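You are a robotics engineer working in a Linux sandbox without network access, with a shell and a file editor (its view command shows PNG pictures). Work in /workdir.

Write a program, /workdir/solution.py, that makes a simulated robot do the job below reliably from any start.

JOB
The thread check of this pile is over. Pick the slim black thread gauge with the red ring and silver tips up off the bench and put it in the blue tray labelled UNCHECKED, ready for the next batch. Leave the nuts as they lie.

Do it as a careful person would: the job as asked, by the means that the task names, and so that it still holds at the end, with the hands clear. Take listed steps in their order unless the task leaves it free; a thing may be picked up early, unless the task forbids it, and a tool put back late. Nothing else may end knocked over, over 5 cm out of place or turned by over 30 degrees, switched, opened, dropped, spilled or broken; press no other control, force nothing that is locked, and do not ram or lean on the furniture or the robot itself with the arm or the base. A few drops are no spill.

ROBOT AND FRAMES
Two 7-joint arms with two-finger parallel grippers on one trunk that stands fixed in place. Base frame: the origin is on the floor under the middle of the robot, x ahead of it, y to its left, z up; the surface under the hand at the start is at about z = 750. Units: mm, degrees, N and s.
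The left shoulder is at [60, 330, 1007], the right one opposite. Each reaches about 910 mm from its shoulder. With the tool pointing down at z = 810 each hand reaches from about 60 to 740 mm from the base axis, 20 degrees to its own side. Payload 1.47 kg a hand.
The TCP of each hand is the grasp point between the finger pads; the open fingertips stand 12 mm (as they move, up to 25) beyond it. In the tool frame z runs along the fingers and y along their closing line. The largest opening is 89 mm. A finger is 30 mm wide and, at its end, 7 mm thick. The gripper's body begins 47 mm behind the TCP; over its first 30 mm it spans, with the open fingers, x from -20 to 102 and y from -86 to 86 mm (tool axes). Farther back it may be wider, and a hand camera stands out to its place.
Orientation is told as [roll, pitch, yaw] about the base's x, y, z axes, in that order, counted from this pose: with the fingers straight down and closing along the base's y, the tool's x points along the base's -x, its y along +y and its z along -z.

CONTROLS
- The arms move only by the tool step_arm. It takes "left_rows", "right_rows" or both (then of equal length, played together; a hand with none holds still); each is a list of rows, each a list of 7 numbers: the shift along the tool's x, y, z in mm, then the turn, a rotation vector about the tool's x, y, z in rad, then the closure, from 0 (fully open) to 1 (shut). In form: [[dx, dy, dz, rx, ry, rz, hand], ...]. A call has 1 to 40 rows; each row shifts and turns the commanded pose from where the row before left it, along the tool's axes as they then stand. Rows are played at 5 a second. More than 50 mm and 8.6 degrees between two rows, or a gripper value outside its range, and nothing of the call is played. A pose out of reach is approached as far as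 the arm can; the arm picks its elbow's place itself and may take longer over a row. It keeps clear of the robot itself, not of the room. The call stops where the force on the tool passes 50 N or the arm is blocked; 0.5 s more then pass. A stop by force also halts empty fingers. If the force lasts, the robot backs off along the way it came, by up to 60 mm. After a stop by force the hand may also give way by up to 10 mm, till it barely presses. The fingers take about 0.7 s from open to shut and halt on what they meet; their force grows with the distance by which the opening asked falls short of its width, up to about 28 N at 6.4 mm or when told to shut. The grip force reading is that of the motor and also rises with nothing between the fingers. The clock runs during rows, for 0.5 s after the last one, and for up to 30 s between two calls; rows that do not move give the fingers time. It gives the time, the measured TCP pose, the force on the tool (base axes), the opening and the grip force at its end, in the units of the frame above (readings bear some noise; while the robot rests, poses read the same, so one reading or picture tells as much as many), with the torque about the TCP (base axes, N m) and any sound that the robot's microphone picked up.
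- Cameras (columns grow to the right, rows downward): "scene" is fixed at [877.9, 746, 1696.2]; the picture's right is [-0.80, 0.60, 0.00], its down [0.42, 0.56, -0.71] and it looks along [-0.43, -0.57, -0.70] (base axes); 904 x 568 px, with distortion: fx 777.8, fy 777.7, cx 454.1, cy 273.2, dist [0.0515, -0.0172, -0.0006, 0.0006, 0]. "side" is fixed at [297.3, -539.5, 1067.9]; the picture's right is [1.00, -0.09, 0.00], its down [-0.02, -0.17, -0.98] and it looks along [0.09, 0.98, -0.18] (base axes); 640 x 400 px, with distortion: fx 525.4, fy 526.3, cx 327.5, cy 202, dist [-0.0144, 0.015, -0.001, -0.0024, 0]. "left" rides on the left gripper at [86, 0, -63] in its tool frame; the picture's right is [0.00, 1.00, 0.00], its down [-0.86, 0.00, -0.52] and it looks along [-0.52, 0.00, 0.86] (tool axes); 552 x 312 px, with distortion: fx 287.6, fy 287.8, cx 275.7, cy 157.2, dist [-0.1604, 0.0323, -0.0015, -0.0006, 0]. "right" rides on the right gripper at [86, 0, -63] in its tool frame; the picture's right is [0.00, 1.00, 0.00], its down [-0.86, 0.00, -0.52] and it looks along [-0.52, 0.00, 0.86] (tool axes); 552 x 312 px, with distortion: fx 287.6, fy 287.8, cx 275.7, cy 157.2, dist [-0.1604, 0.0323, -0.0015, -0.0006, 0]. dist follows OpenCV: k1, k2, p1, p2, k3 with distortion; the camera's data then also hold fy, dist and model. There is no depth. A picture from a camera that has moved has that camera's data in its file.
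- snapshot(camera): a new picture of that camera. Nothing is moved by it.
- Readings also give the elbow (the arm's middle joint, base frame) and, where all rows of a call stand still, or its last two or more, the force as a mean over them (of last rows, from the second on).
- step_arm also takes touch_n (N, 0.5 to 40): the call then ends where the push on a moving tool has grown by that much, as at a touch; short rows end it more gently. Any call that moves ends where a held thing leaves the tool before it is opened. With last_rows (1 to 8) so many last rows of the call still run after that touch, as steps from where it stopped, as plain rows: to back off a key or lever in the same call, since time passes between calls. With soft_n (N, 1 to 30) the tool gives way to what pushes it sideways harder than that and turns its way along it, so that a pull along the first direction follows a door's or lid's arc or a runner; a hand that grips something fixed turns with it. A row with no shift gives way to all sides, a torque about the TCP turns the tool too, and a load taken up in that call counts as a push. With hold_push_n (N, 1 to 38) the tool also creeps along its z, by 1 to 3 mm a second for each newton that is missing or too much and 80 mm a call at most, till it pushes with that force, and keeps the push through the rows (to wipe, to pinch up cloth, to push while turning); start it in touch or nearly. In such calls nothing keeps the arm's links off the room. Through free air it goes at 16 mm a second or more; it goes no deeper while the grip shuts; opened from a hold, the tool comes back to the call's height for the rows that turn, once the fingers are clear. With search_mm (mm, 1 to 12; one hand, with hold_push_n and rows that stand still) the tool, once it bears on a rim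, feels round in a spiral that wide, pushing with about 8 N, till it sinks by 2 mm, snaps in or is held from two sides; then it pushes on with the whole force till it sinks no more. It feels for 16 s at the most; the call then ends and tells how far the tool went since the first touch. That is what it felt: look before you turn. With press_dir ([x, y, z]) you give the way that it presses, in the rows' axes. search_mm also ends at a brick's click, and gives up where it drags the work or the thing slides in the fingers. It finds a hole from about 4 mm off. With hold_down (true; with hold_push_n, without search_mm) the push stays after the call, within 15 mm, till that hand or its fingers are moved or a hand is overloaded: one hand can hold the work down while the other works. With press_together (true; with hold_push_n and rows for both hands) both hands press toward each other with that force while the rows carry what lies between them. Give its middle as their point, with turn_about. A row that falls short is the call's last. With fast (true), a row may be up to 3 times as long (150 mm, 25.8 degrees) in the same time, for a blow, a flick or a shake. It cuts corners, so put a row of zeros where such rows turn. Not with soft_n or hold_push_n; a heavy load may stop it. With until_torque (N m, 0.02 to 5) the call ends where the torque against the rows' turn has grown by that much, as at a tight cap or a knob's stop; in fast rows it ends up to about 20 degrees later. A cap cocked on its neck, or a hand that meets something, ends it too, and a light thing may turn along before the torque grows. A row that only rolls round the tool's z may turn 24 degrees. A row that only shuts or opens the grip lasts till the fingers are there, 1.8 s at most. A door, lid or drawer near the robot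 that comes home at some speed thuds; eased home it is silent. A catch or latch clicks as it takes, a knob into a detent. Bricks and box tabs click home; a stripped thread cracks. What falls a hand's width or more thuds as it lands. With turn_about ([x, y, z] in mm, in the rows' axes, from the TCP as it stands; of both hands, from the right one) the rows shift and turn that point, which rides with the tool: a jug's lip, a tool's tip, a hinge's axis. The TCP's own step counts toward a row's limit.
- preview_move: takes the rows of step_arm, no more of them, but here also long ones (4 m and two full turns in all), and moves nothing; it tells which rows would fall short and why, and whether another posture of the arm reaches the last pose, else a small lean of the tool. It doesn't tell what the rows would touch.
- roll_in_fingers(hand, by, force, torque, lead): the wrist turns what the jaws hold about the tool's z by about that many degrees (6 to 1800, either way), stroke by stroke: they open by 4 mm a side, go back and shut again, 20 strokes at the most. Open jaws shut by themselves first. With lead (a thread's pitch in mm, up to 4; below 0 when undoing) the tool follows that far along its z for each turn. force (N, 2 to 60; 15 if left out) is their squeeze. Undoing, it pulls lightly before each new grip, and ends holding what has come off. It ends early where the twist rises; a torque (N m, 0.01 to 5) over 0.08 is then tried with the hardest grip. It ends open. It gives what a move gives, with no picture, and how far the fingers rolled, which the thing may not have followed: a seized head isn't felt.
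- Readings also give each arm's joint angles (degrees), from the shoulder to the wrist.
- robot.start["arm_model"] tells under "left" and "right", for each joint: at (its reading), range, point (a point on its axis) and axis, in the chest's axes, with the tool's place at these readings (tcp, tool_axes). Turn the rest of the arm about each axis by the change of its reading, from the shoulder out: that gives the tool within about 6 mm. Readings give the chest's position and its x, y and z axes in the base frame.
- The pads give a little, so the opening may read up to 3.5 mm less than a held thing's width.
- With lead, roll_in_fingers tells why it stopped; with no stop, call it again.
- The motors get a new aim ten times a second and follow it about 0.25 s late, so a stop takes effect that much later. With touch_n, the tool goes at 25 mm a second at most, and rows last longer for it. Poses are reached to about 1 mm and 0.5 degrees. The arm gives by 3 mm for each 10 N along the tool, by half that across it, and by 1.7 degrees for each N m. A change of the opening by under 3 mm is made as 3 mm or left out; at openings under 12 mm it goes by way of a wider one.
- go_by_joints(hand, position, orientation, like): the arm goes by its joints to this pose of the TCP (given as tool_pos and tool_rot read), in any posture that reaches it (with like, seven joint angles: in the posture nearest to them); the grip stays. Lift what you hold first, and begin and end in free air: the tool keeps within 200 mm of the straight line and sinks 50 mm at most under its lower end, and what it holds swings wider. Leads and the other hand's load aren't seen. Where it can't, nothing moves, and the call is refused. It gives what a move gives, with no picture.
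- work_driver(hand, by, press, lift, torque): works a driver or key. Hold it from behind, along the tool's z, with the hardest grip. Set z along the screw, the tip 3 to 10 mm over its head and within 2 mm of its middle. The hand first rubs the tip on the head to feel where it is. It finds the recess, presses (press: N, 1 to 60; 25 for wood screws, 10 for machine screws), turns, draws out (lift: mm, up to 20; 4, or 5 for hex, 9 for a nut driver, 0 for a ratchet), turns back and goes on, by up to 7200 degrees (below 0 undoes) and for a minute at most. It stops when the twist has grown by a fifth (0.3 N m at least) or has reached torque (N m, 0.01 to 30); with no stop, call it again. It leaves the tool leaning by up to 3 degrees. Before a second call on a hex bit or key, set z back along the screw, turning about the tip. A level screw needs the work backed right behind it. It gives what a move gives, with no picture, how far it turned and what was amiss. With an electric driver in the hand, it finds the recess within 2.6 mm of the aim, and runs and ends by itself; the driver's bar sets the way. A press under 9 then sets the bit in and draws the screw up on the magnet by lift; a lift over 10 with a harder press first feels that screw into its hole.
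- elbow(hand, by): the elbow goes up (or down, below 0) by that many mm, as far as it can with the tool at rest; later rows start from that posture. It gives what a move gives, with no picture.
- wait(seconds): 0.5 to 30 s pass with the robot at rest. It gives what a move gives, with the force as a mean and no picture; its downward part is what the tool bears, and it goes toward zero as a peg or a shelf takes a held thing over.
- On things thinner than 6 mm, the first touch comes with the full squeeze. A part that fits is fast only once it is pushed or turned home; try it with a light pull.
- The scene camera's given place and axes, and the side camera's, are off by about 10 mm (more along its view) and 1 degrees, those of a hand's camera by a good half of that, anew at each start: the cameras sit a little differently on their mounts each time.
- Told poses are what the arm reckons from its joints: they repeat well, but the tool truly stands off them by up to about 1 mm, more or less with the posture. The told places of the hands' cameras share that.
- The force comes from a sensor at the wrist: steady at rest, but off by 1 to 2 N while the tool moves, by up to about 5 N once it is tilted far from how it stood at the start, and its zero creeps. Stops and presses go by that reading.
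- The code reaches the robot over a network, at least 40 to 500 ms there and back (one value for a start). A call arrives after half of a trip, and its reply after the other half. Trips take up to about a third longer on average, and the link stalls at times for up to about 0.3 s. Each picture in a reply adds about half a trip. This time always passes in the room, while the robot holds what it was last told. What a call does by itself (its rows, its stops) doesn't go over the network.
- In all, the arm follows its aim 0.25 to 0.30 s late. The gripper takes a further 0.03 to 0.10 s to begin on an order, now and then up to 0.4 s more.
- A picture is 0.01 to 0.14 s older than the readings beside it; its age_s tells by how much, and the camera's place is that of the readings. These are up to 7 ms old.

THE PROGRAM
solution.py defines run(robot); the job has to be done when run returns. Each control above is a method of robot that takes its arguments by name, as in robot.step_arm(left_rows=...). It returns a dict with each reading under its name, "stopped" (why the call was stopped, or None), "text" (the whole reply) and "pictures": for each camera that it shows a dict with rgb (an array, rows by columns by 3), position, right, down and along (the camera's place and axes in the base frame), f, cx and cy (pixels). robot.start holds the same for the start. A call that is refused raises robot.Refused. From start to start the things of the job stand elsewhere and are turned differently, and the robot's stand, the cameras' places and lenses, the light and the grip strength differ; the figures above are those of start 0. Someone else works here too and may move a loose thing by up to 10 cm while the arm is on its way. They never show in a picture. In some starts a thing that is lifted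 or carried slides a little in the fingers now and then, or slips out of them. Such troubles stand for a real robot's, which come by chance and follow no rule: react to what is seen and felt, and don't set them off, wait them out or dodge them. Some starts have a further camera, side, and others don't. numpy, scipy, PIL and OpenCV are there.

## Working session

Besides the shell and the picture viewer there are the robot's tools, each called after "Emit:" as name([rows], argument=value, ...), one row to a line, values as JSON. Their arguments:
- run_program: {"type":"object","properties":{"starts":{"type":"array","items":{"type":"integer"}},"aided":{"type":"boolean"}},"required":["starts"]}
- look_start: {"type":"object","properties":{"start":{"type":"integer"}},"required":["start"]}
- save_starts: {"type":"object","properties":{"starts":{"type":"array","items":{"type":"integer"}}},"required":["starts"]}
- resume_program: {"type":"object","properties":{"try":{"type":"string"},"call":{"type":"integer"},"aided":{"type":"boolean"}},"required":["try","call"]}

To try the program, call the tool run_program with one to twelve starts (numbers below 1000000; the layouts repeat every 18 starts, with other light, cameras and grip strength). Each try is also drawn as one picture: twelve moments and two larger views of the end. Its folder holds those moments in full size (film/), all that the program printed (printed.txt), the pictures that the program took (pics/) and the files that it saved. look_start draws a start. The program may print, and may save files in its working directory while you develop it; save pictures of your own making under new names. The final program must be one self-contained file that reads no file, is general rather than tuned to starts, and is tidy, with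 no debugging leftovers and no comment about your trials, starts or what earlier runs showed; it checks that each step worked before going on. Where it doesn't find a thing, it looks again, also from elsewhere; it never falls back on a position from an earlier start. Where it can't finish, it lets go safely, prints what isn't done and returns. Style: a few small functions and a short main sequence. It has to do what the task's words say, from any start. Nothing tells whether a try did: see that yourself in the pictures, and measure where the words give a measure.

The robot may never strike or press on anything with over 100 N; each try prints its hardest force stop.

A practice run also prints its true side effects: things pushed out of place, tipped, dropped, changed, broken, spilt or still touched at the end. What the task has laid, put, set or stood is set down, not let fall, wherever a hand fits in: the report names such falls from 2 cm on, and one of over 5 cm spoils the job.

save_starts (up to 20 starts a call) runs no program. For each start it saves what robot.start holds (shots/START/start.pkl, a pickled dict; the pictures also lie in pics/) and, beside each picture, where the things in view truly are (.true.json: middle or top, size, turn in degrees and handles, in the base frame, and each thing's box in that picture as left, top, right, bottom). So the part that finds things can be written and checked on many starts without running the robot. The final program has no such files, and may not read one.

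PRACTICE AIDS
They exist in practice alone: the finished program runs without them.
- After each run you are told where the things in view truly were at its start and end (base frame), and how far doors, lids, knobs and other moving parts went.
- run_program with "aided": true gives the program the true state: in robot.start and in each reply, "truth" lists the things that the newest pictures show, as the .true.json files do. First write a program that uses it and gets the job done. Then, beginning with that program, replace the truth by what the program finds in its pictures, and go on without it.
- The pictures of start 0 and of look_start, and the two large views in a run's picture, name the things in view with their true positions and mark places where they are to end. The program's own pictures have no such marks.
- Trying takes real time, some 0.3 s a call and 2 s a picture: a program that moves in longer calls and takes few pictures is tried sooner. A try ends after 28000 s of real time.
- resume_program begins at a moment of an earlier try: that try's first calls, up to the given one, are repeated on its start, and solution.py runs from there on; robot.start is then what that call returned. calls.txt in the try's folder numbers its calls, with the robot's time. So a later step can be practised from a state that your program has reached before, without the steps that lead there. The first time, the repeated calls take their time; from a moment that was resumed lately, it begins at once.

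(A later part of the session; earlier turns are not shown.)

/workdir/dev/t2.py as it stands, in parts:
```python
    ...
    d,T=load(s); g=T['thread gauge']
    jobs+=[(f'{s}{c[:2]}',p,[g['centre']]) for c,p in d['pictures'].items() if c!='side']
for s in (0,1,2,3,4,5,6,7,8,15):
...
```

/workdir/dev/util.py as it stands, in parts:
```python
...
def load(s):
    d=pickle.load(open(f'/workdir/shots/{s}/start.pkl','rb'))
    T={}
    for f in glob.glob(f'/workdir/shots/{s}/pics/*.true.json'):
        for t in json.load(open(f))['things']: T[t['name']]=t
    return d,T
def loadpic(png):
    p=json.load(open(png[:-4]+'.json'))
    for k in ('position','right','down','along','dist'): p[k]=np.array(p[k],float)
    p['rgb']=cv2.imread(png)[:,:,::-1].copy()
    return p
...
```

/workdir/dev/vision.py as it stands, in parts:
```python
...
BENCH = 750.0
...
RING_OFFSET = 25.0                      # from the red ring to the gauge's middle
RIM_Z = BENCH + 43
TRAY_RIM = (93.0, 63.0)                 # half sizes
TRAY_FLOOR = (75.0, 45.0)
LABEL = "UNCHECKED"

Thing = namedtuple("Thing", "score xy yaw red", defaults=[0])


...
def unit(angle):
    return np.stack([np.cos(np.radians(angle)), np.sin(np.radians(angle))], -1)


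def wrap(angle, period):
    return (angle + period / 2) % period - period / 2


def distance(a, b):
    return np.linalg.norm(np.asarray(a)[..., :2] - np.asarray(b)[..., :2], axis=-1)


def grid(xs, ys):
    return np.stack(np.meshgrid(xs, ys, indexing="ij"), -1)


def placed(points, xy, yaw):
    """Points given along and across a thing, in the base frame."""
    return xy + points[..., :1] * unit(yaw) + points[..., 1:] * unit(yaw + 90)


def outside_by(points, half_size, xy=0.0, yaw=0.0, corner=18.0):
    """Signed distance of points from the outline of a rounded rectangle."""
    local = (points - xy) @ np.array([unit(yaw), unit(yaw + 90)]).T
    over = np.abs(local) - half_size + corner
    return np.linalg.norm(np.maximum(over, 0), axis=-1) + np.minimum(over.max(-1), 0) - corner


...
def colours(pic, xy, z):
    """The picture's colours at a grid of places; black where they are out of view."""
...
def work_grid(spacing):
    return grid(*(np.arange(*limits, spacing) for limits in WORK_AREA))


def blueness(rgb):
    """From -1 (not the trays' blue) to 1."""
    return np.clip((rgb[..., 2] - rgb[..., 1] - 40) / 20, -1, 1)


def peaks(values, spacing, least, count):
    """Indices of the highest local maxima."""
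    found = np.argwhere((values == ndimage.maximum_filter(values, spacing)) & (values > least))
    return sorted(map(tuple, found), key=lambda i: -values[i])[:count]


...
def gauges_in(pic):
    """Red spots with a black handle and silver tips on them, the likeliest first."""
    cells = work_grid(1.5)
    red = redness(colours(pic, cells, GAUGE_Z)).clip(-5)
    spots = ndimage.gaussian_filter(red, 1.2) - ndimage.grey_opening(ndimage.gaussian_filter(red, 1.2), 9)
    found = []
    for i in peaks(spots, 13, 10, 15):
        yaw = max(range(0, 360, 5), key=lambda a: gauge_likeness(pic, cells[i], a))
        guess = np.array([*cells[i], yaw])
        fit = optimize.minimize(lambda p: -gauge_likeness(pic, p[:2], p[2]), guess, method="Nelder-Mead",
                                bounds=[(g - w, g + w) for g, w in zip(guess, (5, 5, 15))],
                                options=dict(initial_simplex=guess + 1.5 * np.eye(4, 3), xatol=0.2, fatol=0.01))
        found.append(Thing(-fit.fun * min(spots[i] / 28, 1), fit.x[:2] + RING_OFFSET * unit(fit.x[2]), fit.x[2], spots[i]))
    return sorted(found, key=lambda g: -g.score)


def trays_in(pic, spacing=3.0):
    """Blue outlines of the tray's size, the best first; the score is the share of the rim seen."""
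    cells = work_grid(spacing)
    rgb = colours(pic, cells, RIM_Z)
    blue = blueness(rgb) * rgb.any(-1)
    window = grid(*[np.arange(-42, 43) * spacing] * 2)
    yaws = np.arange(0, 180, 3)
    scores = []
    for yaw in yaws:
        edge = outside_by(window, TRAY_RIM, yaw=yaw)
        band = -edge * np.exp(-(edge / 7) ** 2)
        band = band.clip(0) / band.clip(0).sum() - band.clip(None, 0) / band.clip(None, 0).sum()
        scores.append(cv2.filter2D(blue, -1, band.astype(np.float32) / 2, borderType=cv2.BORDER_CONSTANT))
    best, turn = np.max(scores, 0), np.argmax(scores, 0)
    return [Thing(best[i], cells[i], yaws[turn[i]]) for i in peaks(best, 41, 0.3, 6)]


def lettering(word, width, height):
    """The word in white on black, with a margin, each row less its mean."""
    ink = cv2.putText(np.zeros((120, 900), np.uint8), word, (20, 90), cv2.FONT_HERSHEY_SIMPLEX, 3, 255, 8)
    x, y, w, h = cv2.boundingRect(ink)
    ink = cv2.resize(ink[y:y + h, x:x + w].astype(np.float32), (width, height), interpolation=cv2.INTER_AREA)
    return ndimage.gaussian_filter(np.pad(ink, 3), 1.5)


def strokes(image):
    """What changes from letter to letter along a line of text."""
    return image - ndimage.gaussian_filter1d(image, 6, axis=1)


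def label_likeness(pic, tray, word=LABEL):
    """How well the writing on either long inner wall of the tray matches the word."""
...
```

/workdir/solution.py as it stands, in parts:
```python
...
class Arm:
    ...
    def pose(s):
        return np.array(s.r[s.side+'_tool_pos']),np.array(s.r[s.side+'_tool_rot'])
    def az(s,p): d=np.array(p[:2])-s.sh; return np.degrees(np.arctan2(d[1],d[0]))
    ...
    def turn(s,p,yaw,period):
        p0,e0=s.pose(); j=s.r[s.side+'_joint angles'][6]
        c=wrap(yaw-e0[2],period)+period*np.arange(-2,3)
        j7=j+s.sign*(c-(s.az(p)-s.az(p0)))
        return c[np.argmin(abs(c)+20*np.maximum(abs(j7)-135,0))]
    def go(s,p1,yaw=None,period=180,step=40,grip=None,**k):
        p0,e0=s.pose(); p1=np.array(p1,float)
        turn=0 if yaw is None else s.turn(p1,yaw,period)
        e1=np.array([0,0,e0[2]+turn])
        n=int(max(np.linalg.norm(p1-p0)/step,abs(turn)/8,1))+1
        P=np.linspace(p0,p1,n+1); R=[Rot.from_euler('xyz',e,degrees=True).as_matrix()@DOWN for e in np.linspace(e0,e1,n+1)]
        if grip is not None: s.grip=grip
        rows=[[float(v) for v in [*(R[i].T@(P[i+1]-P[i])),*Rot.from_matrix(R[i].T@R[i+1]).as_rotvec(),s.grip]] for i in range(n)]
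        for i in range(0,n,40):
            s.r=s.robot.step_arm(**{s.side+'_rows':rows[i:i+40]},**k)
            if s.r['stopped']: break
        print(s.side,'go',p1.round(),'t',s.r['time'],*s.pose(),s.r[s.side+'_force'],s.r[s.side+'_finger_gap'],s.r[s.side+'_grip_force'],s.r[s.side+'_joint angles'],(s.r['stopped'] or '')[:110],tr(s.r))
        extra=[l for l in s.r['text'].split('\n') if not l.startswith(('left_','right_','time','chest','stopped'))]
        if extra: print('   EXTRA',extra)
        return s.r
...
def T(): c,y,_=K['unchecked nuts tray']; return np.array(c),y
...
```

```bash
cd /workdir; cat > dev/motion.py <<'E'


# ---------------------------------------------------------------- moving

class Arm:
    """One arm, with its fingers kept pointing down."""

    def __init__(self, robot, side):
        self.robot, self.side, self.state = robot, side, robot.start
        self.sign = 1 if side == "left" else -1
        self.shoulder = np.array(robot.start["arm_model"][side]["point"][0][:2])
        self.closure, self.parked = 0.0, False

    def reading(self, name):
        return np.array(self.state[f"{self.side}_{name}"])

    def span(self, xy):
        return distance(xy, self.shoulder)

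    def swing_to(self, xy):
        """How far the arm swings about its shoulder on the way to xy."""
        old, new = self.reading("tool_pos")[:2] - self.shoulder, xy - self.shoulder
        return wrap(np.degrees(np.arctan2(new[1], new[0]) - np.arctan2(old[1], old[0])), 360)

    def yaw_for(self, xy, yaw, period=180):
        """Of the yaws that are alike, the nearest that keeps the wrist off its stops at xy."""
        now = self.reading("tool_rot")[2]
        turns = wrap(yaw - now, period) + period * np.arange(-2, 3)
        wrist = self.reading("joint angles")[6] + self.sign * (turns - self.swing_to(xy))
        return now + turns[np.argmin(abs(turns) + 20 * (abs(wrist) - WRIST_RANGE).clip(0))]

    def play(self, rows, **options):
        """Play the rows; whether they ran to their end."""
        for i in range(0, len(rows), 40):
            self.state = self.robot.step_arm(**{f"{self.side}_rows": rows[i:i + 40]}, **options)
            if self.state["stopped"]:
                return False
        return True

    def move(self, xy=None, z=None, yaw=None, step=40.0, **options):
        """Go in a straight line, by `step` mm a row; what is left out stays as it is."""
        here, angles = self.reading("tool_pos"), self.reading("tool_rot")
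        goal = [*(here[:2] if xy is None else xy), here[2] if z is None else z]
        upright = [0, 0, angles[2] if yaw is None else yaw]
        count = int(max(np.linalg.norm(goal - here) / step, abs(upright[2] - angles[2]) / 8)) + 1
        path = np.linspace(here, goal, count + 1)
        frames = Rotation.from_euler("xyz", np.linspace(angles, upright, count + 1), degrees=True) * FINGERS_DOWN
        back = frames[:-1].inv()
        rows = np.column_stack([back.apply(np.diff(path, axis=0)), (back * frames[1:]).as_rotvec(),
                                np.full(count, self.closure)])
        self.parked = False
        return self.play(rows.tolist(), **options)

    def lower_to_touch(self, z):
        """Go down till the hand meets something, slowly near the fingertip height z; the height reached."""
        if self.move(z=z + FINGERTIP + 12, step=4, touch_n=3):
            self.move(z=z + FINGERTIP - 10, step=2, touch_n=2.5)
        return self.reading("tool_pos")[2] - FINGERTIP

    def ease_and_grip(self, rise, closure):
        """Come off the surface a little, then work the fingers."""
        self.play([[0, 0, -rise, 0, 0, 0, self.closure]] + [[0] * 6 + [self.closure]] * 2 + [[0] * 6 + [closure]] * 3)
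        self.closure = closure

    def holds(self):
        return self.closure == SHUT and 4 < self.reading("finger_gap") < 14

    def rise(self, z):
        if self.reading("tool_pos")[2] < z - 2:
            self.move(z=z, step=20)

    def park(self):
        if not self.parked:
            self.rise(SURVEY_Z)
            xy = self.shoulder + 380 * unit(45 * self.sign)
            self.move(xy, PARK_Z, self.yaw_for(xy, self.reading("tool_rot")[2] + self.swing_to(xy), 360))
            self.parked = True

    def look(self):
        return snapshot(self.robot, self.side)


def snapshot(robot, camera):
    return robot.snapshot(camera=camera)["pictures"][camera]


def arm_for(arms, *places):
    """The arm that best reaches all the places, else the first of them; the other is taken out of its way."""
    arm = min(arms, key=lambda a: (a.span(places[0]) > REACH, a.span(places).max()))
    for other in arms:
        if other is not arm:
            other.park()
    return arm


# ---------------------------------------------------------------- looking for things

def close_look(arm, guess, detect, z, back=0.0, step=40.0):
    """Hover in line with a thing, following it till it is found where it was expected."""
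    for _ in range(4):
        yaw = arm.yaw_for(guess.xy, guess.yaw)
        xy = guess.xy - back * unit(yaw)
        if arm.span(guess.xy) > REACH + 15 or not arm.move(xy, z, yaw, step):
            return None
        pic = arm.look()
        near = [thing for thing in detect(pic) if distance(thing.xy, guess.xy) < 150]
        if not near:
            return None
        if distance(near[0].xy, guess.xy) < 35 and abs(wrap(near[0].yaw - guess.yaw, 180)) < 10:
            return near[0]
        guess = near[0]
    return None


def sightings(robot, arms, detect):
    """Likely places of a thing within reach: in the present views, then from above each part of the bench."""
    def best_in(pics):
        things = sorted((thing for pic in pics for thing in detect(pic)), key=lambda thing: -thing.score)
        things = [t for t in things if min(arm.span(t.xy) for arm in arms) < REACH + 15]
        return [t for i, t in enumerate(things) if all(distance(t.xy, u.xy) > 60 for u in things[:i])][:3]

    yield from best_in([snapshot(robot, camera) for camera in ("scene", "left", "right")])
    for xy in np.array(LOOKOUTS, float):
        arm = arm_for(arms, xy)
        arm.rise(SURVEY_Z)
        arm.move(xy, PARK_Z, arm.yaw_for(xy, 90))
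        yield from best_in([arm.look(), snapshot(robot, "scene")])


def find_tray(robot, arms):
    for guess in sightings(robot, arms, trays_in):
        arm = arm_for(arms, guess.xy)
        arm.rise(SURVEY_Z)
        tray = close_look(arm, guess, trays_in, SURVEY_Z, back=45)
        if tray and label_likeness(tray.pic, tray) > 0.45:
            return tray
    raise NotDone(f"no tray labelled {LABEL} was found within reach")


def find_gauge(robot, arms, tray):
    for guess in sightings(robot, arms, gauges_in):
        arm = arm_for(arms, guess.xy, tray.xy)
        arm.rise(SURVEY_Z)
        gauge = close_look(arm, guess, gauges_in, SURVEY_Z)
        if gauge:
            return arm, gauge
    raise NotDone("the gauge was not found within reach")


def lies_in(gauge, tray):
    """Whether the gauge's picture shows it on the floor of the tray."""
    ends = placed(np.array([[-44.5, 0], [44.5, 0]]), gauge.xy, gauge.yaw)
    return any(distance(t.xy, tray.xy) < 150 and outside_by(ends, TRAY_FLOOR, t.xy, t.yaw, 8).max() < 12
               for t in trays_in(gauge.pic))


def bare_spot(arms, arm, gauge, tray):
    """The clearest patch of mat that both arms reach, between the gauge and the tray."""
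    middle = np.array([(gauge.xy[0] + tray.xy[0]) / 2 - 30, 0])
    arm.move(middle, PARK_Z, arm.yaw_for(middle, gauge.yaw))
    cells = work_grid(2.0)
    rgb = colours(arm.look(), cells, BENCH)
    mat = (rgb[..., 1] > 1.1 * rgb[..., 0] + 5) & (rgb[..., 1] > 0.9 * rgb[..., 2])
    room = 2.0 * ndimage.distance_transform_edt(np.pad(ndimage.binary_closing(mat), 1))[1:-1, 1:-1]
    room[np.max([a.span(cells) for a in arms], 0) > REACH - 20] = 0
    best = np.unravel_index(np.argmax(room.clip(0, 110) - 0.05 * distance(cells, middle)), room.shape)
    if room[best] < 55:
        raise NotDone("no arm reaches both the gauge and the tray, and there is no room to pass it on")
    return cells[best]


# ---------------------------------------------------------------- the job

def pick_up(arm, gauge):
    """Grip the gauge across the middle of its handle and lift it; whether it came along."""
    gauge = close_look(arm, gauge, gauges_in, AIM_Z)
    if not gauge:
        return False
    xy = gauge.xy - sideways_error(arm, gauge.pic)
    arm.move(xy, yaw=arm.yaw_for(xy, gauge.yaw))
    if arm.lower_to_touch(BENCH) < BENCH + 7:
        arm.ease_and_grip(1.0, SHUT)
    arm.rise(CARRY_Z)
    return arm.holds()


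def sideways_error(arm, pic):
    """How far to the side the hand's camera sees things, judged by where it sees the two fingers."""
    tool, yaw = arm.reading("tool_pos"), arm.reading("tool_rot")[2]
    across = np.arange(-45, 45.1, 0.5)
    rgb = colours(pic, placed(grid(np.arange(-8, 8.0), across), tool[:2], yaw), tool[2] - FINGERTIP + 3)
    dark = ((rgb.max(-1) < 75) & (rgb.max(-1) - rgb.min(-1) < 22)).mean(0)
    half_gap = arm.reading("finger_gap") / 2

    def fit(shift):
        edge = abs(across - shift) - half_gap
        return dark @ (np.sign(edge) * (abs(edge) < 5))

    return max(np.arange(-12, 12.1, 0.5), key=fit) * unit(yaw + 90)


def set_down(arm, xy, yaw, floor):
    """Lower the gauge till it touches and let go, unless it meets something well above the floor."""
    if arm.move(xy, CARRY_Z, arm.yaw_for(xy, yaw), step=25) and arm.holds():
        if arm.lower_to_touch(floor) < floor + 20:
            arm.ease_and_grip(1.5, AJAR)
    arm.rise(CARRY_Z)


def put_in_tray(arm, tray):
    """Carry the gauge over, see where the tray stands now and lay the gauge along its floor."""
    for _ in range(3):
        if arm.holds():
            seen = close_look(arm, tray, trays_in, CARRY_Z, back=45, step=25)
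            if seen and arm.holds():
                tray = seen
                set_down(arm, tray.xy, tray.yaw, BENCH + 3)
    return tray


def let_go(arm):
    """Leave the hand empty, ajar and above everything on the bench."""
    if arm.holds():
        arm.lower_to_touch(BENCH)
        arm.ease_and_grip(1.5, AJAR)
    arm.rise(CARRY_Z)
    arm.closure = AJAR
    arm.rise(SURVEY_Z)


def do_job(robot, arms):
    for _ in range(ROUNDS):
        tray = find_tray(robot, arms)
        arm, gauge = find_gauge(robot, arms, tray)
        if lies_in(gauge, tray):
            return
        stopover = bare_spot(arms, arm, gauge, tray) if arm.span(tray.xy) > REACH else None
        arm.closure = AJAR
        if pick_up(arm, gauge):
            if stopover is None:
                tray = put_in_tray(arm, tray)
            if arm.holds():
                set_down(arm, gauge.xy if stopover is None else stopover, gauge.yaw, BENCH)
        let_go(arm)
    raise NotDone("every attempt to move the gauge failed")


def run(robot):
    arms = [Arm(robot, "left"), Arm(robot, "right")]
    try:
        do_job(robot, arms)
        print("The gauge lies in the UNCHECKED tray.")
    except (NotDone, robot.Refused) as trouble:
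        print(f"Not done, the gauge is not in the UNCHECKED tray: {trouble}")
    for arm in arms:
        let_go(arm)
E
python - <<'E'
s=open('dev/vision.py').read()
s=s.replace('''Thing = namedtuple("Thing", "score xy yaw red", defaults=[0])
''','''REACH = 700.0
WRIST_RANGE = 135.0
FINGERTIP = 25.0
AJAR, SHUT = 0.68, 1.0
AIM_Z, CARRY_Z, SURVEY_Z, PARK_Z = BENCH + 80, BENCH + 110, BENCH + 160, BENCH + 320
LOOKOUTS = ((520, 100), (480, -180), (480, 360), (450, -420))
ROUNDS = 8
FINGERS_DOWN = Rotation.from_euler("y", 180, degrees=True)

Thing = namedtuple("Thing", "score xy yaw pic")


class NotDone(Exception):
    """The job cannot be finished."""
''')
s=s.replace("fit.x[2], spots[i]))","fit.x[2], pic))").replace("return sorted(found, key=lambda g: -g.score)","return sorted((g for g in found if g.score > 0.4), key=lambda g: -g.score)")
s=s.replace("yaws[turn[i]]) for i in peaks(best, 41, 0.3, 6)","yaws[turn[i]], pic) for i in peaks(best, 41, 0.35, 6)")
open('dev/core.py','w').write(s+open('dev/motion.py').read())
E
cat > dev/logger.py <<'E'


# ---- development logging only
_core_run = run
_LOG = []
def _log(*a):
    with open("log.txt", "a") as f:
        f.write(" ".join(str(x) for x in a) + "\n")
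def _fmt(v):
    if isinstance(v, Thing): return f"T({v.score:.2f} {np.round(v.xy,1)} {v.yaw:.0f})"
    if isinstance(v, Arm): return v.side
    if isinstance(v, (list, tuple)): return "[" + ", ".join(_fmt(x) for x in v) + "]"
    if isinstance(v, (float, np.ndarray)): return str(np.round(v, 2))
    return str(v)[:40]
def _wrap(name):
    f = globals()[name]
    def g(*a, **k):
        r = f(*a, **k); _log("  ", name, "->", _fmt(r)); return r
    globals()[name] = g
for _n in _WRAPPED:
    if _n in globals(): _wrap(_n)
class _Robot:
    def __init__(s, r): s._r, s._k = r, {}
    def __getattr__(s, n):
        f = getattr(s._r, n)
        if n not in ("step_arm", "snapshot", "wait", "preview_move"): return f
        def g(**k):
            r = f(**k)
            if n == "step_arm":
                h = "left" if "left_rows" in k else "right"
                _log(r["time"], h, len(k[h + "_rows"]), r[h + "_tool_pos"], r[h + "_tool_rot"], "F", r[h + "_force"], "gap", r[h + "_finger_gap"], "J7", r[h + "_joint angles"][6], "STOP " + r["stopped"][:130] if r["stopped"] else "")
                for l in r["text"].split("\n"):
                    if not l.startswith(("left", "right", "time", "chest", "stopped")): _log("   EXTRA", l[:200])
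            else: _log(r.get("time"), n, k.get("camera"))
            for x in r.get("truth", []):
                if x["name"] in ("thread gauge", "unchecked nuts tray"):
                    v = (x["centre"], x["yaw"], x["tilt"])
                    if s._k.get(x["name"]) != v: _log("      truth", x["name"], v)
                    s._k[x["name"]] = v
            return r
        return g
def run(robot):
    _core_run(_Robot(robot))
E
cat > dev/build.sh <<'E'
cd /workdir; (cat dev/core.py; echo; echo '_WRAPPED="gauges_in trays_in label_likeness sideways_error lies_in bare_spot pick_up find_tray find_gauge grasp_for plan_grasp drag_clear".split()'; cat dev/logger.py; [ -n "$1" ] && cat "$1") > solution.py; python -c "import solution"
E
bash dev/build.sh
```

```text
(no output)
```

Emit:
run_program(starts=[18,21,27,28,29,30])

```text
start 18: the program ran to its end; ended at 49 s after 36 calls; force stops 0; side effects: none; picture: runs/006_start18/film.png
truly, at the start (base frame, mm): thread gauge middle [576.0, 173.0, 754.0], turned 168.0 degrees; unchecked nuts tray middle [377.0, 136.0, 772.0], turned -7.0 degrees; coupling nut middle [540.0, 384.0, 764.0], turned 137.0 degrees; coupling nut middle [512.0, 404.0, 755.0], turned -25.0 degrees; coupling nut middle [538.0, 432.0, 755.0], turned 44.0 degrees; coupling nut middle [533.0, 410.0, 755.0], turned 3.0 degrees; coupling nut middle [522.0, 357.0, 763.0], turned -35.0 degrees; coupling nut middle [524.0, 394.0, 754.0], turned -163.0 degrees; coupling nut middle [557.0, 448.0, 754.0], turned -40.0 degrees; coupling nut middle [516.0, 378.0, 754.0], turned 5.0 degrees; coupling nut middle [553.0, 417.0, 754.0], turned -148.0 degrees; coupling nut middle [543.0, 499.0, 754.0], turned 157.0 degrees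; coupling nut middle [547.0, 399.0, 754.0], turned 24.0 degrees; coupling nut middle [564.0, 440.0, 755.0], turned -40.0 degrees; coupling nut middle [538.0, 385.0, 754.0], turned 7.0 degrees; coupling nut middle [568.0, 429.0, 755.0], turned -38.0 degrees
truly, at the end (base frame, mm): thread gauge middle [380.0, 135.0, 758.0], turned 84.0 degrees; unchecked nuts tray middle [377.0, 136.0, 772.0], turned -7.0 degrees; coupling nut middle [478.0, 265.0, 754.0], turned 75.0 degrees; coupling nut middle [498.0, 258.0, 755.0], turned 110.0 degrees; coupling nut middle [462.0, 284.0, 754.0], turned 38.0 degrees; coupling nut middle [496.0, 276.0, 754.0], turned 82.0 degrees; coupling nut middle [501.0, 336.0, 754.0], turned 174.0 degrees; coupling nut middle [541.0, 312.0, 754.0], turned 30.0 degrees; coupling nut middle [516.0, 335.0, 754.0], turned 33.0 degrees; coupling nut middle [530.0, 326.0, 755.0], turned 145.0 degrees; coupling nut middle [504.0, 357.0, 754.0], turned 29.0 degrees; coupling nut middle [547.0, 329.0, 754.0], turned -171.0 degrees; coupling nut middle [559.0, 321.0, 755.0], turned 10.0 degrees; coupling nut middle [522.0, 357.0, 763.0], turned -35.0 degrees; coupling nut middle [517.0, 355.0, 755.0], turned 34.0 degrees; yellow rubber band middle [572.0, -43.0, 751.0]
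The gauge lies in the UNCHECKED tray.

start 21: the program ran to its end; ended at 107 s after 73 calls; force stops 0; side effects: none; picture: runs/006_start21/film.png
truly, at the start (base frame, mm): thread gauge middle [676.0, 173.0, 754.0], turned 168.0 degrees; unchecked nuts tray middle [576.0, -180.0, 772.0], turned 89.0 degrees; coupling nut middle [562.0, 284.0, 754.0], turned 38.0 degrees; coupling nut middle [578.0, 265.0, 754.0], turned 75.0 degrees; coupling nut middle [598.0, 258.0, 755.0], turned 110.0 degrees; coupling nut middle [596.0, 276.0, 754.0], turned 82.0 degrees
truly, at the end (base frame, mm): thread gauge middle [575.0, -174.0, 758.0], turned 180.0 degrees; unchecked nuts tray middle [576.0, -180.0, 772.0], turned 89.0 degrees; black cord middle [699.0, -129.0, 751.0]; yellow rubber band middle [672.0, -43.0, 751.0]; clear bag of steel balls middle [781.0, -134.0, 762.0]; mobile phone middle [745.0, -300.0, 754.0], turned -80.0 degrees; small carton front flap middle [910.0, -190.0, 871.0], turned to -0.0 degrees (shut 0.0, open 170.0); tall clear plastic bag middle [930.0, -185.0, 900.0]; small brown carton middle [930.0, -190.0, 811.0], turned -90.0 degrees; small carton back flap middle [950.0, -190.0, 871.0], turned to -0.0 degrees (shut 0.0, open 170.0); coupling nut middle [614.0, 676.0, 754.0], turned 170.0 degrees; parts basket middle [878.0, 117.0, 793.0], turned -93.0 degrees; pass tray middle [870.0, -460.0, 772.0], turned -90.0 degrees; coupling nut middle [636.0, 537.0, 754.0], turned -136.0 degrees; coupling nut middle [640.0, 666.0, 754.0], turned -141.0 degrees
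truly, parts that move: small carton front flap turns from 0 (shut) to 170 (open) degrees: -0 at the start, -0 to -0 on the way, -0 at the end; small carton back flap turns from 0 (shut) to 170 (open) degrees: -0 at the start, -0 to -0 on the way, -0 at the end
The gauge lies in the UNCHECKED tray.

start 27: the program ran to its end; ended at 61 s after 38 calls; force stops 0; side effects: none; picture: runs/006_start27/film.png
truly, at the start (base frame, mm): thread gauge middle [626.0, 123.0, 754.0], turned 168.0 degrees; unchecked nuts tray middle [426.0, -155.0, 772.0], turned 88.0 degrees; coupling nut middle [512.0, 234.0, 754.0], turned 38.0 degrees; coupling nut middle [528.0, 215.0, 754.0], turned 75.0 degrees; coupling nut middle [548.0, 208.0, 755.0], turned 110.0 degrees; coupling nut middle [546.0, 226.0, 754.0], turned 82.0 degrees; coupling nut middle [551.0, 286.0, 754.0], turned 174.0 degrees; coupling nut middle [566.0, 285.0, 754.0], turned 33.0 degrees; coupling nut middle [580.0, 276.0, 755.0], turned 145.0 degrees; coupling nut middle [554.0, 307.0, 754.0], turned 29.0 degrees; coupling nut middle [571.0, 307.0, 763.0], turned -34.0 degrees; coupling nut middle [591.0, 262.0, 754.0], turned 30.0 degrees; coupling nut middle [567.0, 305.0, 755.0], turned 34.0 degrees; coupling nut middle [597.0, 279.0, 754.0], turned -171.0 degrees; coupling nut middle [586.0, 299.0, 754.0], turned -135.0 degrees; coupling nut middle [607.0, 291.0, 763.0], turned 34.0 degrees
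truly, at the end (base frame, mm): thread gauge middle [431.0, -161.0, 758.0], turned 178.0 degrees; unchecked nuts tray middle [426.0, -155.0, 772.0], turned 88.0 degrees; yellow rubber band middle [622.0, -93.0, 751.0]; black cord middle [649.0, -179.0, 751.0]; clear bag of steel balls middle [731.0, -184.0, 762.0]; mobile phone middle [695.0, -350.0, 754.0], turned -80.0 degrees; coupling nut middle [564.0, 626.0, 754.0], turned 170.0 degrees; coupling nut middle [590.0, 616.0, 754.0], turned -141.0 degrees; coupling nut middle [586.0, 487.0, 754.0], turned -136.0 degrees; coupling nut middle [548.0, 208.0, 755.0], turned 110.0 degrees; coupling nut middle [528.0, 215.0, 754.0], turned 75.0 degrees; coupling nut middle [611.0, 514.0, 754.0], turned 135.0 degrees; coupling nut middle [608.0, 487.0, 754.0], turned 162.0 degrees; coupling nut middle [593.0, 449.0, 754.0], turned 157.0 degrees; coupling nut middle [512.0, 234.0, 754.0], turned 38.0 degrees; coupling nut middle [628.0, 518.0, 754.0], turned 171.0 degrees
truly, parts that move: small carton front flap turns from 0 (shut) to 170 (open) degrees: -0 at the start, -0 to -0 on the way, -0 at the end
The gauge lies in the UNCHECKED tray.

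start 28: the program ran to its end; ended at 62 s after 38 calls; force stops 0; side effects: none; picture: runs/006_start28/film.png
truly, at the start (base frame, mm): thread gauge middle [626.0, 123.0, 754.0], turned 168.0 degrees; unchecked nuts tray middle [443.0, -192.0, 772.0], turned 62.0 degrees; coupling nut middle [512.0, 234.0, 754.0], turned 38.0 degrees; coupling nut middle [528.0, 215.0, 754.0], turned 75.0 degrees; coupling nut middle [548.0, 208.0, 755.0], turned 110.0 degrees; coupling nut middle [546.0, 226.0, 754.0], turned 82.0 degrees; coupling nut middle [551.0, 286.0, 754.0], turned 174.0 degrees; coupling nut middle [566.0, 285.0, 754.0], turned 33.0 degrees; coupling nut middle [572.0, 307.0, 763.0], turned -35.0 degrees; coupling nut middle [580.0, 276.0, 755.0], turned 145.0 degrees; coupling nut middle [591.0, 262.0, 754.0], turned 30.0 degrees; coupling nut middle [554.0, 307.0, 754.0], turned 29.0 degrees; coupling nut middle [567.0, 305.0, 755.0], turned 34.0 degrees; coupling nut middle [597.0, 279.0, 754.0], turned -171.0 degrees; coupling nut middle [607.0, 291.0, 763.0], turned 34.0 degrees; coupling nut middle [586.0, 299.0, 754.0], turned -135.0 degrees
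truly, at the end (base frame, mm): thread gauge middle [444.0, -199.0, 758.0], turned 151.0 degrees; unchecked nuts tray middle [443.0, -192.0, 772.0], turned 62.0 degrees; yellow rubber band middle [622.0, -93.0, 751.0]; black cord middle [649.0, -179.0, 751.0]; clear bag of steel balls middle [731.0, -185.0, 762.0]; mobile phone middle [695.0, -350.0, 754.0], turned -80.0 degrees; coupling nut middle [586.0, 487.0, 754.0], turned -136.0 degrees; small carton front flap middle [860.0, -241.0, 871.0], turned to -0.0 degrees (shut 0.0, open 170.0); coupling nut middle [608.0, 486.0, 754.0], turned 162.0 degrees; coupling nut middle [593.0, 449.0, 754.0], turned 157.0 degrees; coupling nut middle [548.0, 208.0, 755.0], turned 110.0 degrees
truly, parts that move: small carton front flap turns from 0 (shut) to 170 (open) degrees: -0 at the start, -0 to -0 on the way, -0 at the end
The gauge lies in the UNCHECKED tray.

start 29: the program ran to its end; ended at 56 s after 31 calls; force stops 0; side effects: none; picture: runs/006_start29/film.png
truly, at the start (base frame, mm): thread gauge middle [676.0, 123.0, 754.0], turned 168.0 degrees; unchecked nuts tray middle [479.0, -257.0, 772.0], turned -91.0 degrees; coupling nut middle [562.0, 234.0, 754.0], turned 38.0 degrees; coupling nut middle [578.0, 215.0, 754.0], turned 75.0 degrees; yellow rubber band middle [672.0, -93.0, 751.0]; black cord middle [699.0, -179.0, 751.0]; coupling nut middle [598.0, 208.0, 755.0], turned 110.0 degrees; coupling nut middle [596.0, 226.0, 754.0], turned 82.0 degrees; coupling nut middle [601.0, 286.0, 754.0], turned 174.0 degrees
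truly, at the end (base frame, mm): thread gauge middle [676.0, 123.0, 754.0], turned 168.0 degrees; unchecked nuts tray middle [479.0, -257.0, 772.0], turned -91.0 degrees; black cord middle [699.0, -179.0, 751.0]; yellow rubber band middle [672.0, -93.0, 751.0]; mobile phone middle [745.0, -350.0, 754.0], turned -80.0 degrees; clear bag of steel balls middle [781.0, -185.0, 762.0]; coupling nut middle [614.0, 626.0, 754.0], turned 170.0 degrees; small carton front flap middle [910.0, -241.0, 871.0], turned to -0.0 degrees (shut 0.0, open 170.0); coupling nut middle [640.0, 615.0, 754.0], turned -141.0 degrees
truly, parts that move: small carton front flap turns from 0 (shut) to 170 (open) degrees: -0 at the start, -0 to -0 on the way, -0 at the end
Not done, the gauge is not in the UNCHECKED tray: no tray labelled UNCHECKED was found within reach

start 30: the program ran to its end; ended at 59 s after 38 calls; force stops 0; side effects: none; picture: runs/006_start30/film.png
truly, at the start (base frame, mm): thread gauge middle [626.0, 173.0, 754.0], turned 168.0 degrees; unchecked nuts tray middle [438.0, -8.0, 772.0], turned 174.0 degrees; coupling nut middle [512.0, 284.0, 754.0], turned 38.0 degrees; coupling nut middle [528.0, 265.0, 754.0], turned 75.0 degrees; coupling nut middle [546.0, 276.0, 754.0], turned 82.0 degrees; coupling nut middle [548.0, 258.0, 755.0], turned 110.0 degrees; coupling nut middle [551.0, 336.0, 754.0], turned 174.0 degrees; coupling nut middle [566.0, 335.0, 754.0], turned 33.0 degrees; coupling nut middle [572.0, 357.0, 763.0], turned -35.0 degrees; coupling nut middle [554.0, 357.0, 754.0], turned 29.0 degrees; coupling nut middle [580.0, 326.0, 755.0], turned 145.0 degrees; coupling nut middle [567.0, 355.0, 755.0], turned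 34.0 degrees; coupling nut middle [591.0, 312.0, 754.0], turned 30.0 degrees; coupling nut middle [586.0, 349.0, 754.0], turned -135.0 degrees; coupling nut middle [597.0, 329.0, 754.0], turned -171.0 degrees; coupling nut middle [566.0, 378.0, 754.0], turned 5.0 degrees
truly, at the end (base frame, mm): thread gauge middle [443.0, -7.0, 758.0], turned -96.0 degrees; unchecked nuts tray middle [438.0, -8.0, 772.0], turned 174.0 degrees; yellow rubber band middle [622.0, -43.0, 751.0]; black cord middle [649.0, -129.0, 751.0]; coupling nut middle [528.0, 265.0, 754.0], turned 75.0 degrees; coupling nut middle [548.0, 258.0, 755.0], turned 110.0 degrees; coupling nut middle [512.0, 284.0, 754.0], turned 38.0 degrees; coupling nut middle [546.0, 276.0, 754.0], turned 82.0 degrees; clear bag of steel balls middle [731.0, -135.0, 762.0]; coupling nut middle [591.0, 312.0, 754.0], turned 30.0 degrees; coupling nut middle [564.0, 676.0, 754.0], turned 170.0 degrees; coupling nut middle [551.0, 336.0, 754.0], turned 174.0 degrees; coupling nut middle [580.0, 326.0, 755.0], turned 145.0 degrees; coupling nut middle [566.0, 335.0, 754.0], turned 33.0 degrees; coupling nut middle [631.0, 306.0, 755.0], turned 128.0 degrees; coupling nut middle [609.0, 321.0, 755.0], turned 10.0 degrees
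The gauge lies in the UNCHECKED tray.
```

```bash
cd /workdir; ls runs | tail -8; grep -v "gauges_in" runs/006_start29/log.txt | cut -c1-170 | head -40; ls runs/006_start29/pics | grep png | tr '\n' ' '; echo; grep -h "label_likeness\|sideways" runs/006_*/log.txt | tr -d '\n' | sed 's/label_likeness ->/L/g; s/sideways_error ->/S/g'; grep -h "STOP\|EXTRA" runs/006_*/log.txt | grep -v "changed by as much" | cut -c1-250
```

```text
003_start7
003_start8
006_start18
006_start21
006_start27
006_start28
006_start29
006_start30
None snapshot scene
None snapshot left
None snapshot right
   trays_in -> [T(0.99 [ 473. -256.] 90), T(0.40 [809. 212.] 87), T(0.36 [800.   5.] 90)]
   trays_in -> [T(0.67 [ 473. -253.] 90)]
   trays_in -> [T(0.90 [ 476. -256.] 90)]
5.8 left 12 [328.7, 598.8, 1068.8] [-0.1, 0.0, 76.6] F [0.4, 0.5, -0.2] gap 88.9 J7 -121.0 
9.1 right 12 [472.7, -211.3, 910.5] [-0.1, -0.3, -90.2] F [0.0, 0.1, 0.2] gap 88.9 J7 -69.7 
None snapshot right
   trays_in -> [T(0.68 [ 476. -250.] 90)]
   label_likeness -> 0.0
13.2 right 12 [329.5, -599.3, 1068.1] [-0.3, 0.6, -151.2] F [0.3, 0.2, -0.8] gap 88.9 J7 -46.8 
16.9 left 14 [518.8, 99.8, 1070.8] [0.1, -0.1, 89.9] F [0.3, 1.2, 0.4] gap 88.9 J7 -65.1 
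None snapshot left
None snapshot scene
   trays_in -> []
   trays_in -> [T(0.98 [ 473. -256.] 90), T(0.40 [809. 212.] 87), T(0.37 [800.   5.] 90)]
22.3 left 14 [329.3, 598.6, 1068.9] [0.2, -0.1, 161.6] F [0.2, -0.4, 0.0] gap 88.9 J7 -43.8 
25.5 right 12 [471.7, -211.3, 907.0] [-0.4, -0.4, -90.0] F [-0.1, 0.0, 0.0] gap 88.9 J7 -69.9 
None snapshot right
   trays_in -> [T(0.67 [ 476. -250.] 90)]
   label_likeness -> 0.0
27.5 right 1 [472.0, -211.8, 910.3] [0.3, -0.1, -90.0] F [-0.3, 0.3, -0.4] gap 88.9 J7 -69.2 
29.3 right 5 [480.0, -179.9, 1069.6] [0.0, 0.3, -89.9] F [-0.1, 0.0, -0.2] gap 88.9 J7 -64.6 
None snapshot right
None snapshot scene
   trays_in -> [T(0.92 [ 476. -250.] 90), T(0.57 [ 839. -493.] 90)]
   trays_in -> [T(0.99 [ 473. -256.] 90), T(0.41 [809. 212.] 87), T(0.36 [800.   5.] 90)]
32.9 right 5 [473.0, -212.4, 910.5] [-0.3, 0.1, -90.0] F [0.0, -0.3, 0.4] gap 88.9 J7 -70.0 
None snapshot right
   trays_in -> [T(0.68 [ 476. -250.] 90)]
   label_likeness -> 0.0
37.8 right 12 [329.3, -597.6, 1070.1] [0.4, -0.1, -150.9] F [-0.2, -0.2, 0.0] gap 88.9 J7 -45.9 
40.5 left 9 [479.4, 358.7, 1069.0] [0.0, -0.2, 89.8] F [0.2, -0.1, -0.4] gap 88.9 J7 -85.2 
None snapshot left
None snapshot scene
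   trays_in -> []
   trays_in -> [T(0.98 [ 473. -256.] 90), T(0.40 [806. 212.] 87), T(0.37 [800.   5.] 90)]
44.7 left 8 [328.2, 598.9, 1069.8] [0.0, 0.1, 131.1] F [0.5, -0.5, -0.4] gap 88.9 J7 -70.7 
48.7 right 12 [472.4, -211.4, 912.4] [0.3, 0.0, -90.2] F [-0.3, 0.0, -0.2] gap 88.9 J7 -68.4 
000_left.png 000_right.png 000_scene.png 000_side.png 001_scene.png 002_left.png 003_right.png 007_right.png 011_left.png 012_scene.png 016_right.png 019_right.png 020_scene.png 022_right.png 026_left.png 027_scene.png 031_right.png 033_right.png 034_scene.png 036_right.png 
   L 0.55115306   S [ 0.49 -0.1 ]   L 0.59859306   L 0.6096617   S [ 0.98 -0.22]   L 0.66249   S [-0.49  0.1 ]   L 0.55555546   L 0.61099476   S [ 5.87 -1.23]   L 0.6383067   L 0.5926276   S [ 5.86 -1.27]   L 0.4777966   L 0.0   L 0.0   L 0.0   L 0.0   L 0.0   L 0.6477249   S [ 3.43 -0.67]   L 0.6666191
```

```bash
cd /workdir; cat > dev/d.py <<'E'
import sys; sys.path.insert(0,'dev')
from util import loadpic
import numpy as np, core as V, cv2
ims=[]
for f in ('runs/006_start29/pics/007_right.png','runs/003_start7/pics/006_left.png'):
    p=loadpic(f); t=V.trays_in(p)[0]
    down, along = np.moveaxis(V.grid(np.arange(-39, 39, 0.5), np.arange(-50, 50, 0.5)), -1, 0)
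    W=[]
    for yaw in (t.yaw,t.yaw+180):
        rgb=V.colours(p,V.placed(np.dstack([along,48-.2*down]),t.xy,yaw),775-down); W.append(rgb.astype(np.uint8))
        r=rgb.reshape(-1,3); print(r[np.argsort(r[:,0])[[-1500,-3000,2000]]])
    b=((V.blueness(p['rgb'].astype(float))+1)*127).astype(np.uint8)
    ims.append(np.hstack([p['rgb'],np.vstack(W),np.dstack([b]*3)]))
cv2.imwrite('dev/o.png',np.vstack(ims)[:,:,::-1])
E
python dev/d.py
```

```text
[[147. 164. 241.]
 [142. 177. 246.]
 [ 31.  82. 209.]]
[[168. 173. 222.]
 [156. 187. 244.]
 [ 19.  55. 179.]]
[[ 63. 128. 240.]
 [ 60. 123. 240.]
 [ 17.  66. 194.]]
[[179. 186. 226.]
 [167. 180. 243.]
 [ 13.  59. 186.]]
```

View /workdir/dev/o.png

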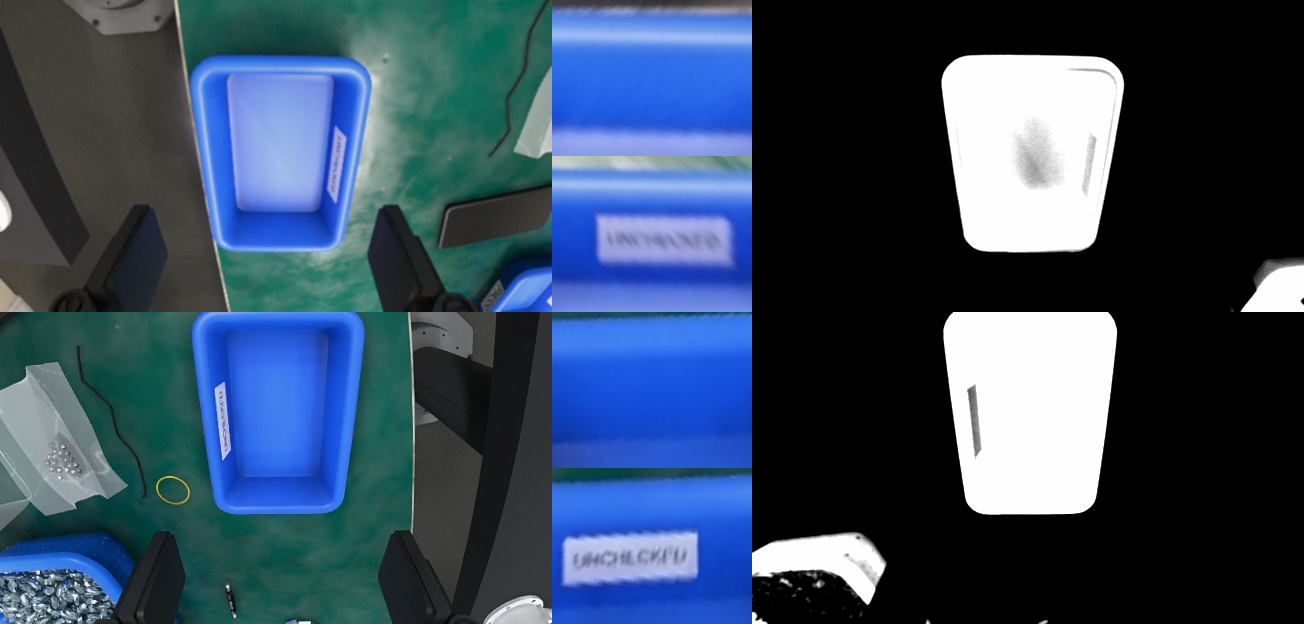

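```bash
cd /workdir; python - <<'E'
s=open('dev/core.py').read()
a=s.index('def lettering'); b=s.index('# ---------------------------------------------------------------- moving')
s=s[:a]+'''def strokes(ink):
    """What changes from letter to letter along a line of text."""
    ink = ndimage.gaussian_filter(ink.astype(np.float32), (1.5, 1.2))
    return ink - ndimage.gaussian_filter1d(ink, 6, axis=1)


def lettering(word, width):
    ink = cv2.putText(np.zeros((120, 900), np.uint8), word, (20, 90), cv2.FONT_HERSHEY_SIMPLEX, 3, 255, 8)
    x, y, w, h = cv2.boundingRect(ink)
    return strokes(np.pad(cv2.resize(ink[y:y + h, x:x + w], (width, 16), interpolation=cv2.INTER_AREA), 2))


def labels_on(tray):
    """The pale patches on the tray's long inner walls, each squared up to 136 x 48 cells."""
    down, along = np.moveaxis(grid(np.arange(-40, 40, 0.5), np.arange(-60, 60, 0.5)), -1, 0)
    for yaw in (tray.yaw, tray.yaw + 180):
        rgb = colours(tray.pic, placed(np.dstack([along, 48 - 0.2 * down]), tray.xy, yaw), BENCH + 25 - down)
        patches, count = ndimage.label(ndimage.binary_opening(rgb[..., 0] > 0.55 * rgb[..., 2], iterations=3))
        for patch in range(1, count + 1):
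            y, x = np.nonzero(patches == patch)
            if 2500 < len(x) < 12000:
                corners = [np.argmin(x + y), np.argmax(x - y), np.argmax(x + y), np.argmin(x - y)]
                warp = cv2.getPerspectiveTransform(np.float32([x[corners], y[corners]]).T.copy(),
                                                   np.float32([(0, 0), (136, 0), (136, 48), (0, 48)]))
                yield cv2.warpPerspective(rgb[..., 1], warp, (136, 48))


def label_likeness(tray, word=LABEL):
    """How well the writing in the tray matches the word, from 0 to 1."""
    return max((cv2.matchTemplate(strokes(-label[9:-9, 5:-5]), lettering(word, width), cv2.TM_CCOEFF_NORMED).max()
                for label in labels_on(tray) for width in range(106, 122, 2)), default=0.0)


'''+s[b:]
s=s.replace("label_likeness(tray.pic, tray)","label_likeness(tray)")
open('dev/core.py','w').write(s)
E
cat > dev/t4.py <<'E'
import sys,os,re,glob; sys.path.insert(0,'dev')
from util import load,loadpic,runpics
import numpy as np, core as V, cv2, pickle
from multiprocessing import Pool
def job(a):
    kind,s,f=a
    d,T=load(s%18); t=T['unchecked nuts tray']; p=loadpic(f)
    if kind=='close' and not (100<V.distance(p['position'],t['centre'])<150 and p['position'][2]<1000): return []
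    return [(kind,s,f,V.distance(x.xy,t['centre'])<70,x._replace(pic=None)) for x in V.trays_in(p)]
if not os.path.exists('dev/trays.pkl') or len(sys.argv)>1:
    jobs=[('wide',int(f.split('/')[1]),f) for f in glob.glob('shots/*/pics/*.png') if 'side' not in f]
    jobs+=[('close',int(f.split('/')[1].split('start')[1]),f) for f in glob.glob('runs/*/pics/*.png') if '000_' not in f and 'scene' not in f and 'side' not in f]
    pickle.dump(sum(Pool(2).map(job,jobs),[]),open('dev/trays.pkl','wb'))
R=pickle.load(open('dev/trays.pkl','rb')); out={}; tiles=[]
for kind,s,f,ok,x in R:
    x=x._replace(pic=loadpic(f)); L=V.label_likeness(x)
    out.setdefault((kind,ok),[]).append((round(float(L),2),s,round(float(x.score),2)))
for k,v in out.items():
    v.sort(); print(k,len(v),np.percentile([a[0] for a in v],[0,5,25,50,75,95,100]).round(2),'rim',np.percentile([a[2] for a in v],[0,5,50,95,100]).round(2), v[:6] if k[1] and k[0]=='close' else v[-4:])
E
python dev/t4.py 1
cat > dev/t5.py <<'E'
import sys; sys.path.insert(0,'dev')
from util import loadpic
import numpy as np, core as V, pickle
R=[r for r in pickle.load(open('dev/trays.pkl','rb')) if r[0]=='close' and r[3]][::4]
for z in (781,785,789,793):
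    V.RIM_Z=z; print(z,np.round([V.trays_in(loadpic(r[2]))[0].score for r in R],2))
E
python dev/t5.py
```

```text
('wide', np.True_) 162 [0.   0.   0.   0.19 0.39 0.65 0.82] rim [0.4  0.51 0.86 0.97 0.99] [(0.7, 100048, 0.63), (0.75, 34, 0.92), (0.76, 31, 0.79), (0.82, 4, 0.64)]
('wide', np.False_) 196 [0.   0.   0.   0.   0.11 0.18 0.26] rim [0.35 0.36 0.4  0.54 0.66] [(0.2, 37, 0.43), (0.21, 100050, 0.38), (0.22, 100047, 0.35), (0.26, 9, 0.38)]
('close', np.True_) 72 [0.12 0.21 0.52 0.6  0.72 0.82 0.83] rim [0.47 0.58 0.73 0.97 0.98] [(0.12, 21, 0.74), (0.16, 15, 0.7), (0.17, 21, 0.73), (0.19, 6, 0.74), (0.22, 5, 0.58), (0.24, 7, 0.57)]
('close', np.False_) 3 [0.   0.   0.   0.   0.05 0.09 0.1 ] rim [0.36 0.36 0.38 0.38 0.38] [(0.0, 5, 0.38), (0.0, 21, 0.36), (0.1, 7, 0.38)]
781 [0.55 0.96 0.98 0.52 0.71 0.58 0.87 0.62 0.73 0.74 0.61 0.68 0.48 0.48
 0.67 0.62 0.5  0.47]
785 [0.6  0.97 0.97 0.58 0.75 0.7  0.95 0.69 0.84 0.66 0.74 0.85 0.53 0.56
 0.76 0.74 0.55 0.52]
789 [0.66 0.9  0.91 0.68 0.72 0.88 0.95 0.73 0.85 0.57 0.84 0.95 0.62 0.65
 0.88 0.79 0.66 0.61]
793 [0.65 0.68 0.68 0.77 0.69 0.97 0.82 0.73 0.77 0.47 0.85 0.94 0.65 0.67
 0.97 0.91 0.84 0.71]
```

```bash
cd /workdir; sed -i 's/^RIM_Z = BENCH + 43/RIM_Z = BENCH + 40/; s/np.exp(-(edge \/ 7) \*\* 2)/np.exp(-(edge \/ 9) ** 2)/' dev/core.py; cat > dev/t5.py <<'E'
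import sys; sys.path.insert(0,'dev')
from util import loadpic
import numpy as np, core as V, pickle, cv2
R=[r for r in pickle.load(open('dev/trays.pkl','rb')) if r[0]=='close' and r[3]]
O=[]
for r in R:
    t=r[4]._replace(pic=loadpic(r[2])); O.append((V.label_likeness(t),t))
O.sort(key=lambda o:o[0]); tiles=[]
down, along = np.moveaxis(V.grid(np.arange(-40, 40, 0.5), np.arange(-60, 60, 0.5)), -1, 0)
for L,t in O[:14:2]+O[14:15]:
    W=[V.colours(t.pic,V.placed(np.dstack([along,48-.2*down]),t.xy,y),775-down) for y in (t.yaw,t.yaw+180)]
    w=max(W,key=lambda w:(w[50:110,60:180,0]>120).sum())
    m=np.dstack([(w[...,0]>.55*w[...,2])*255]*3)
    tile=np.vstack([w,m]).astype(np.uint8).copy(); cv2.putText(tile,f'{L:.2f}',(0,15),0,.5,(255,255,0)); tiles.append(tile[::,20:-20])
cv2.imwrite('dev/o.png',np.hstack(tiles)[:,:,::-1])
E
python dev/t5.py
```

```text
(no output)
```

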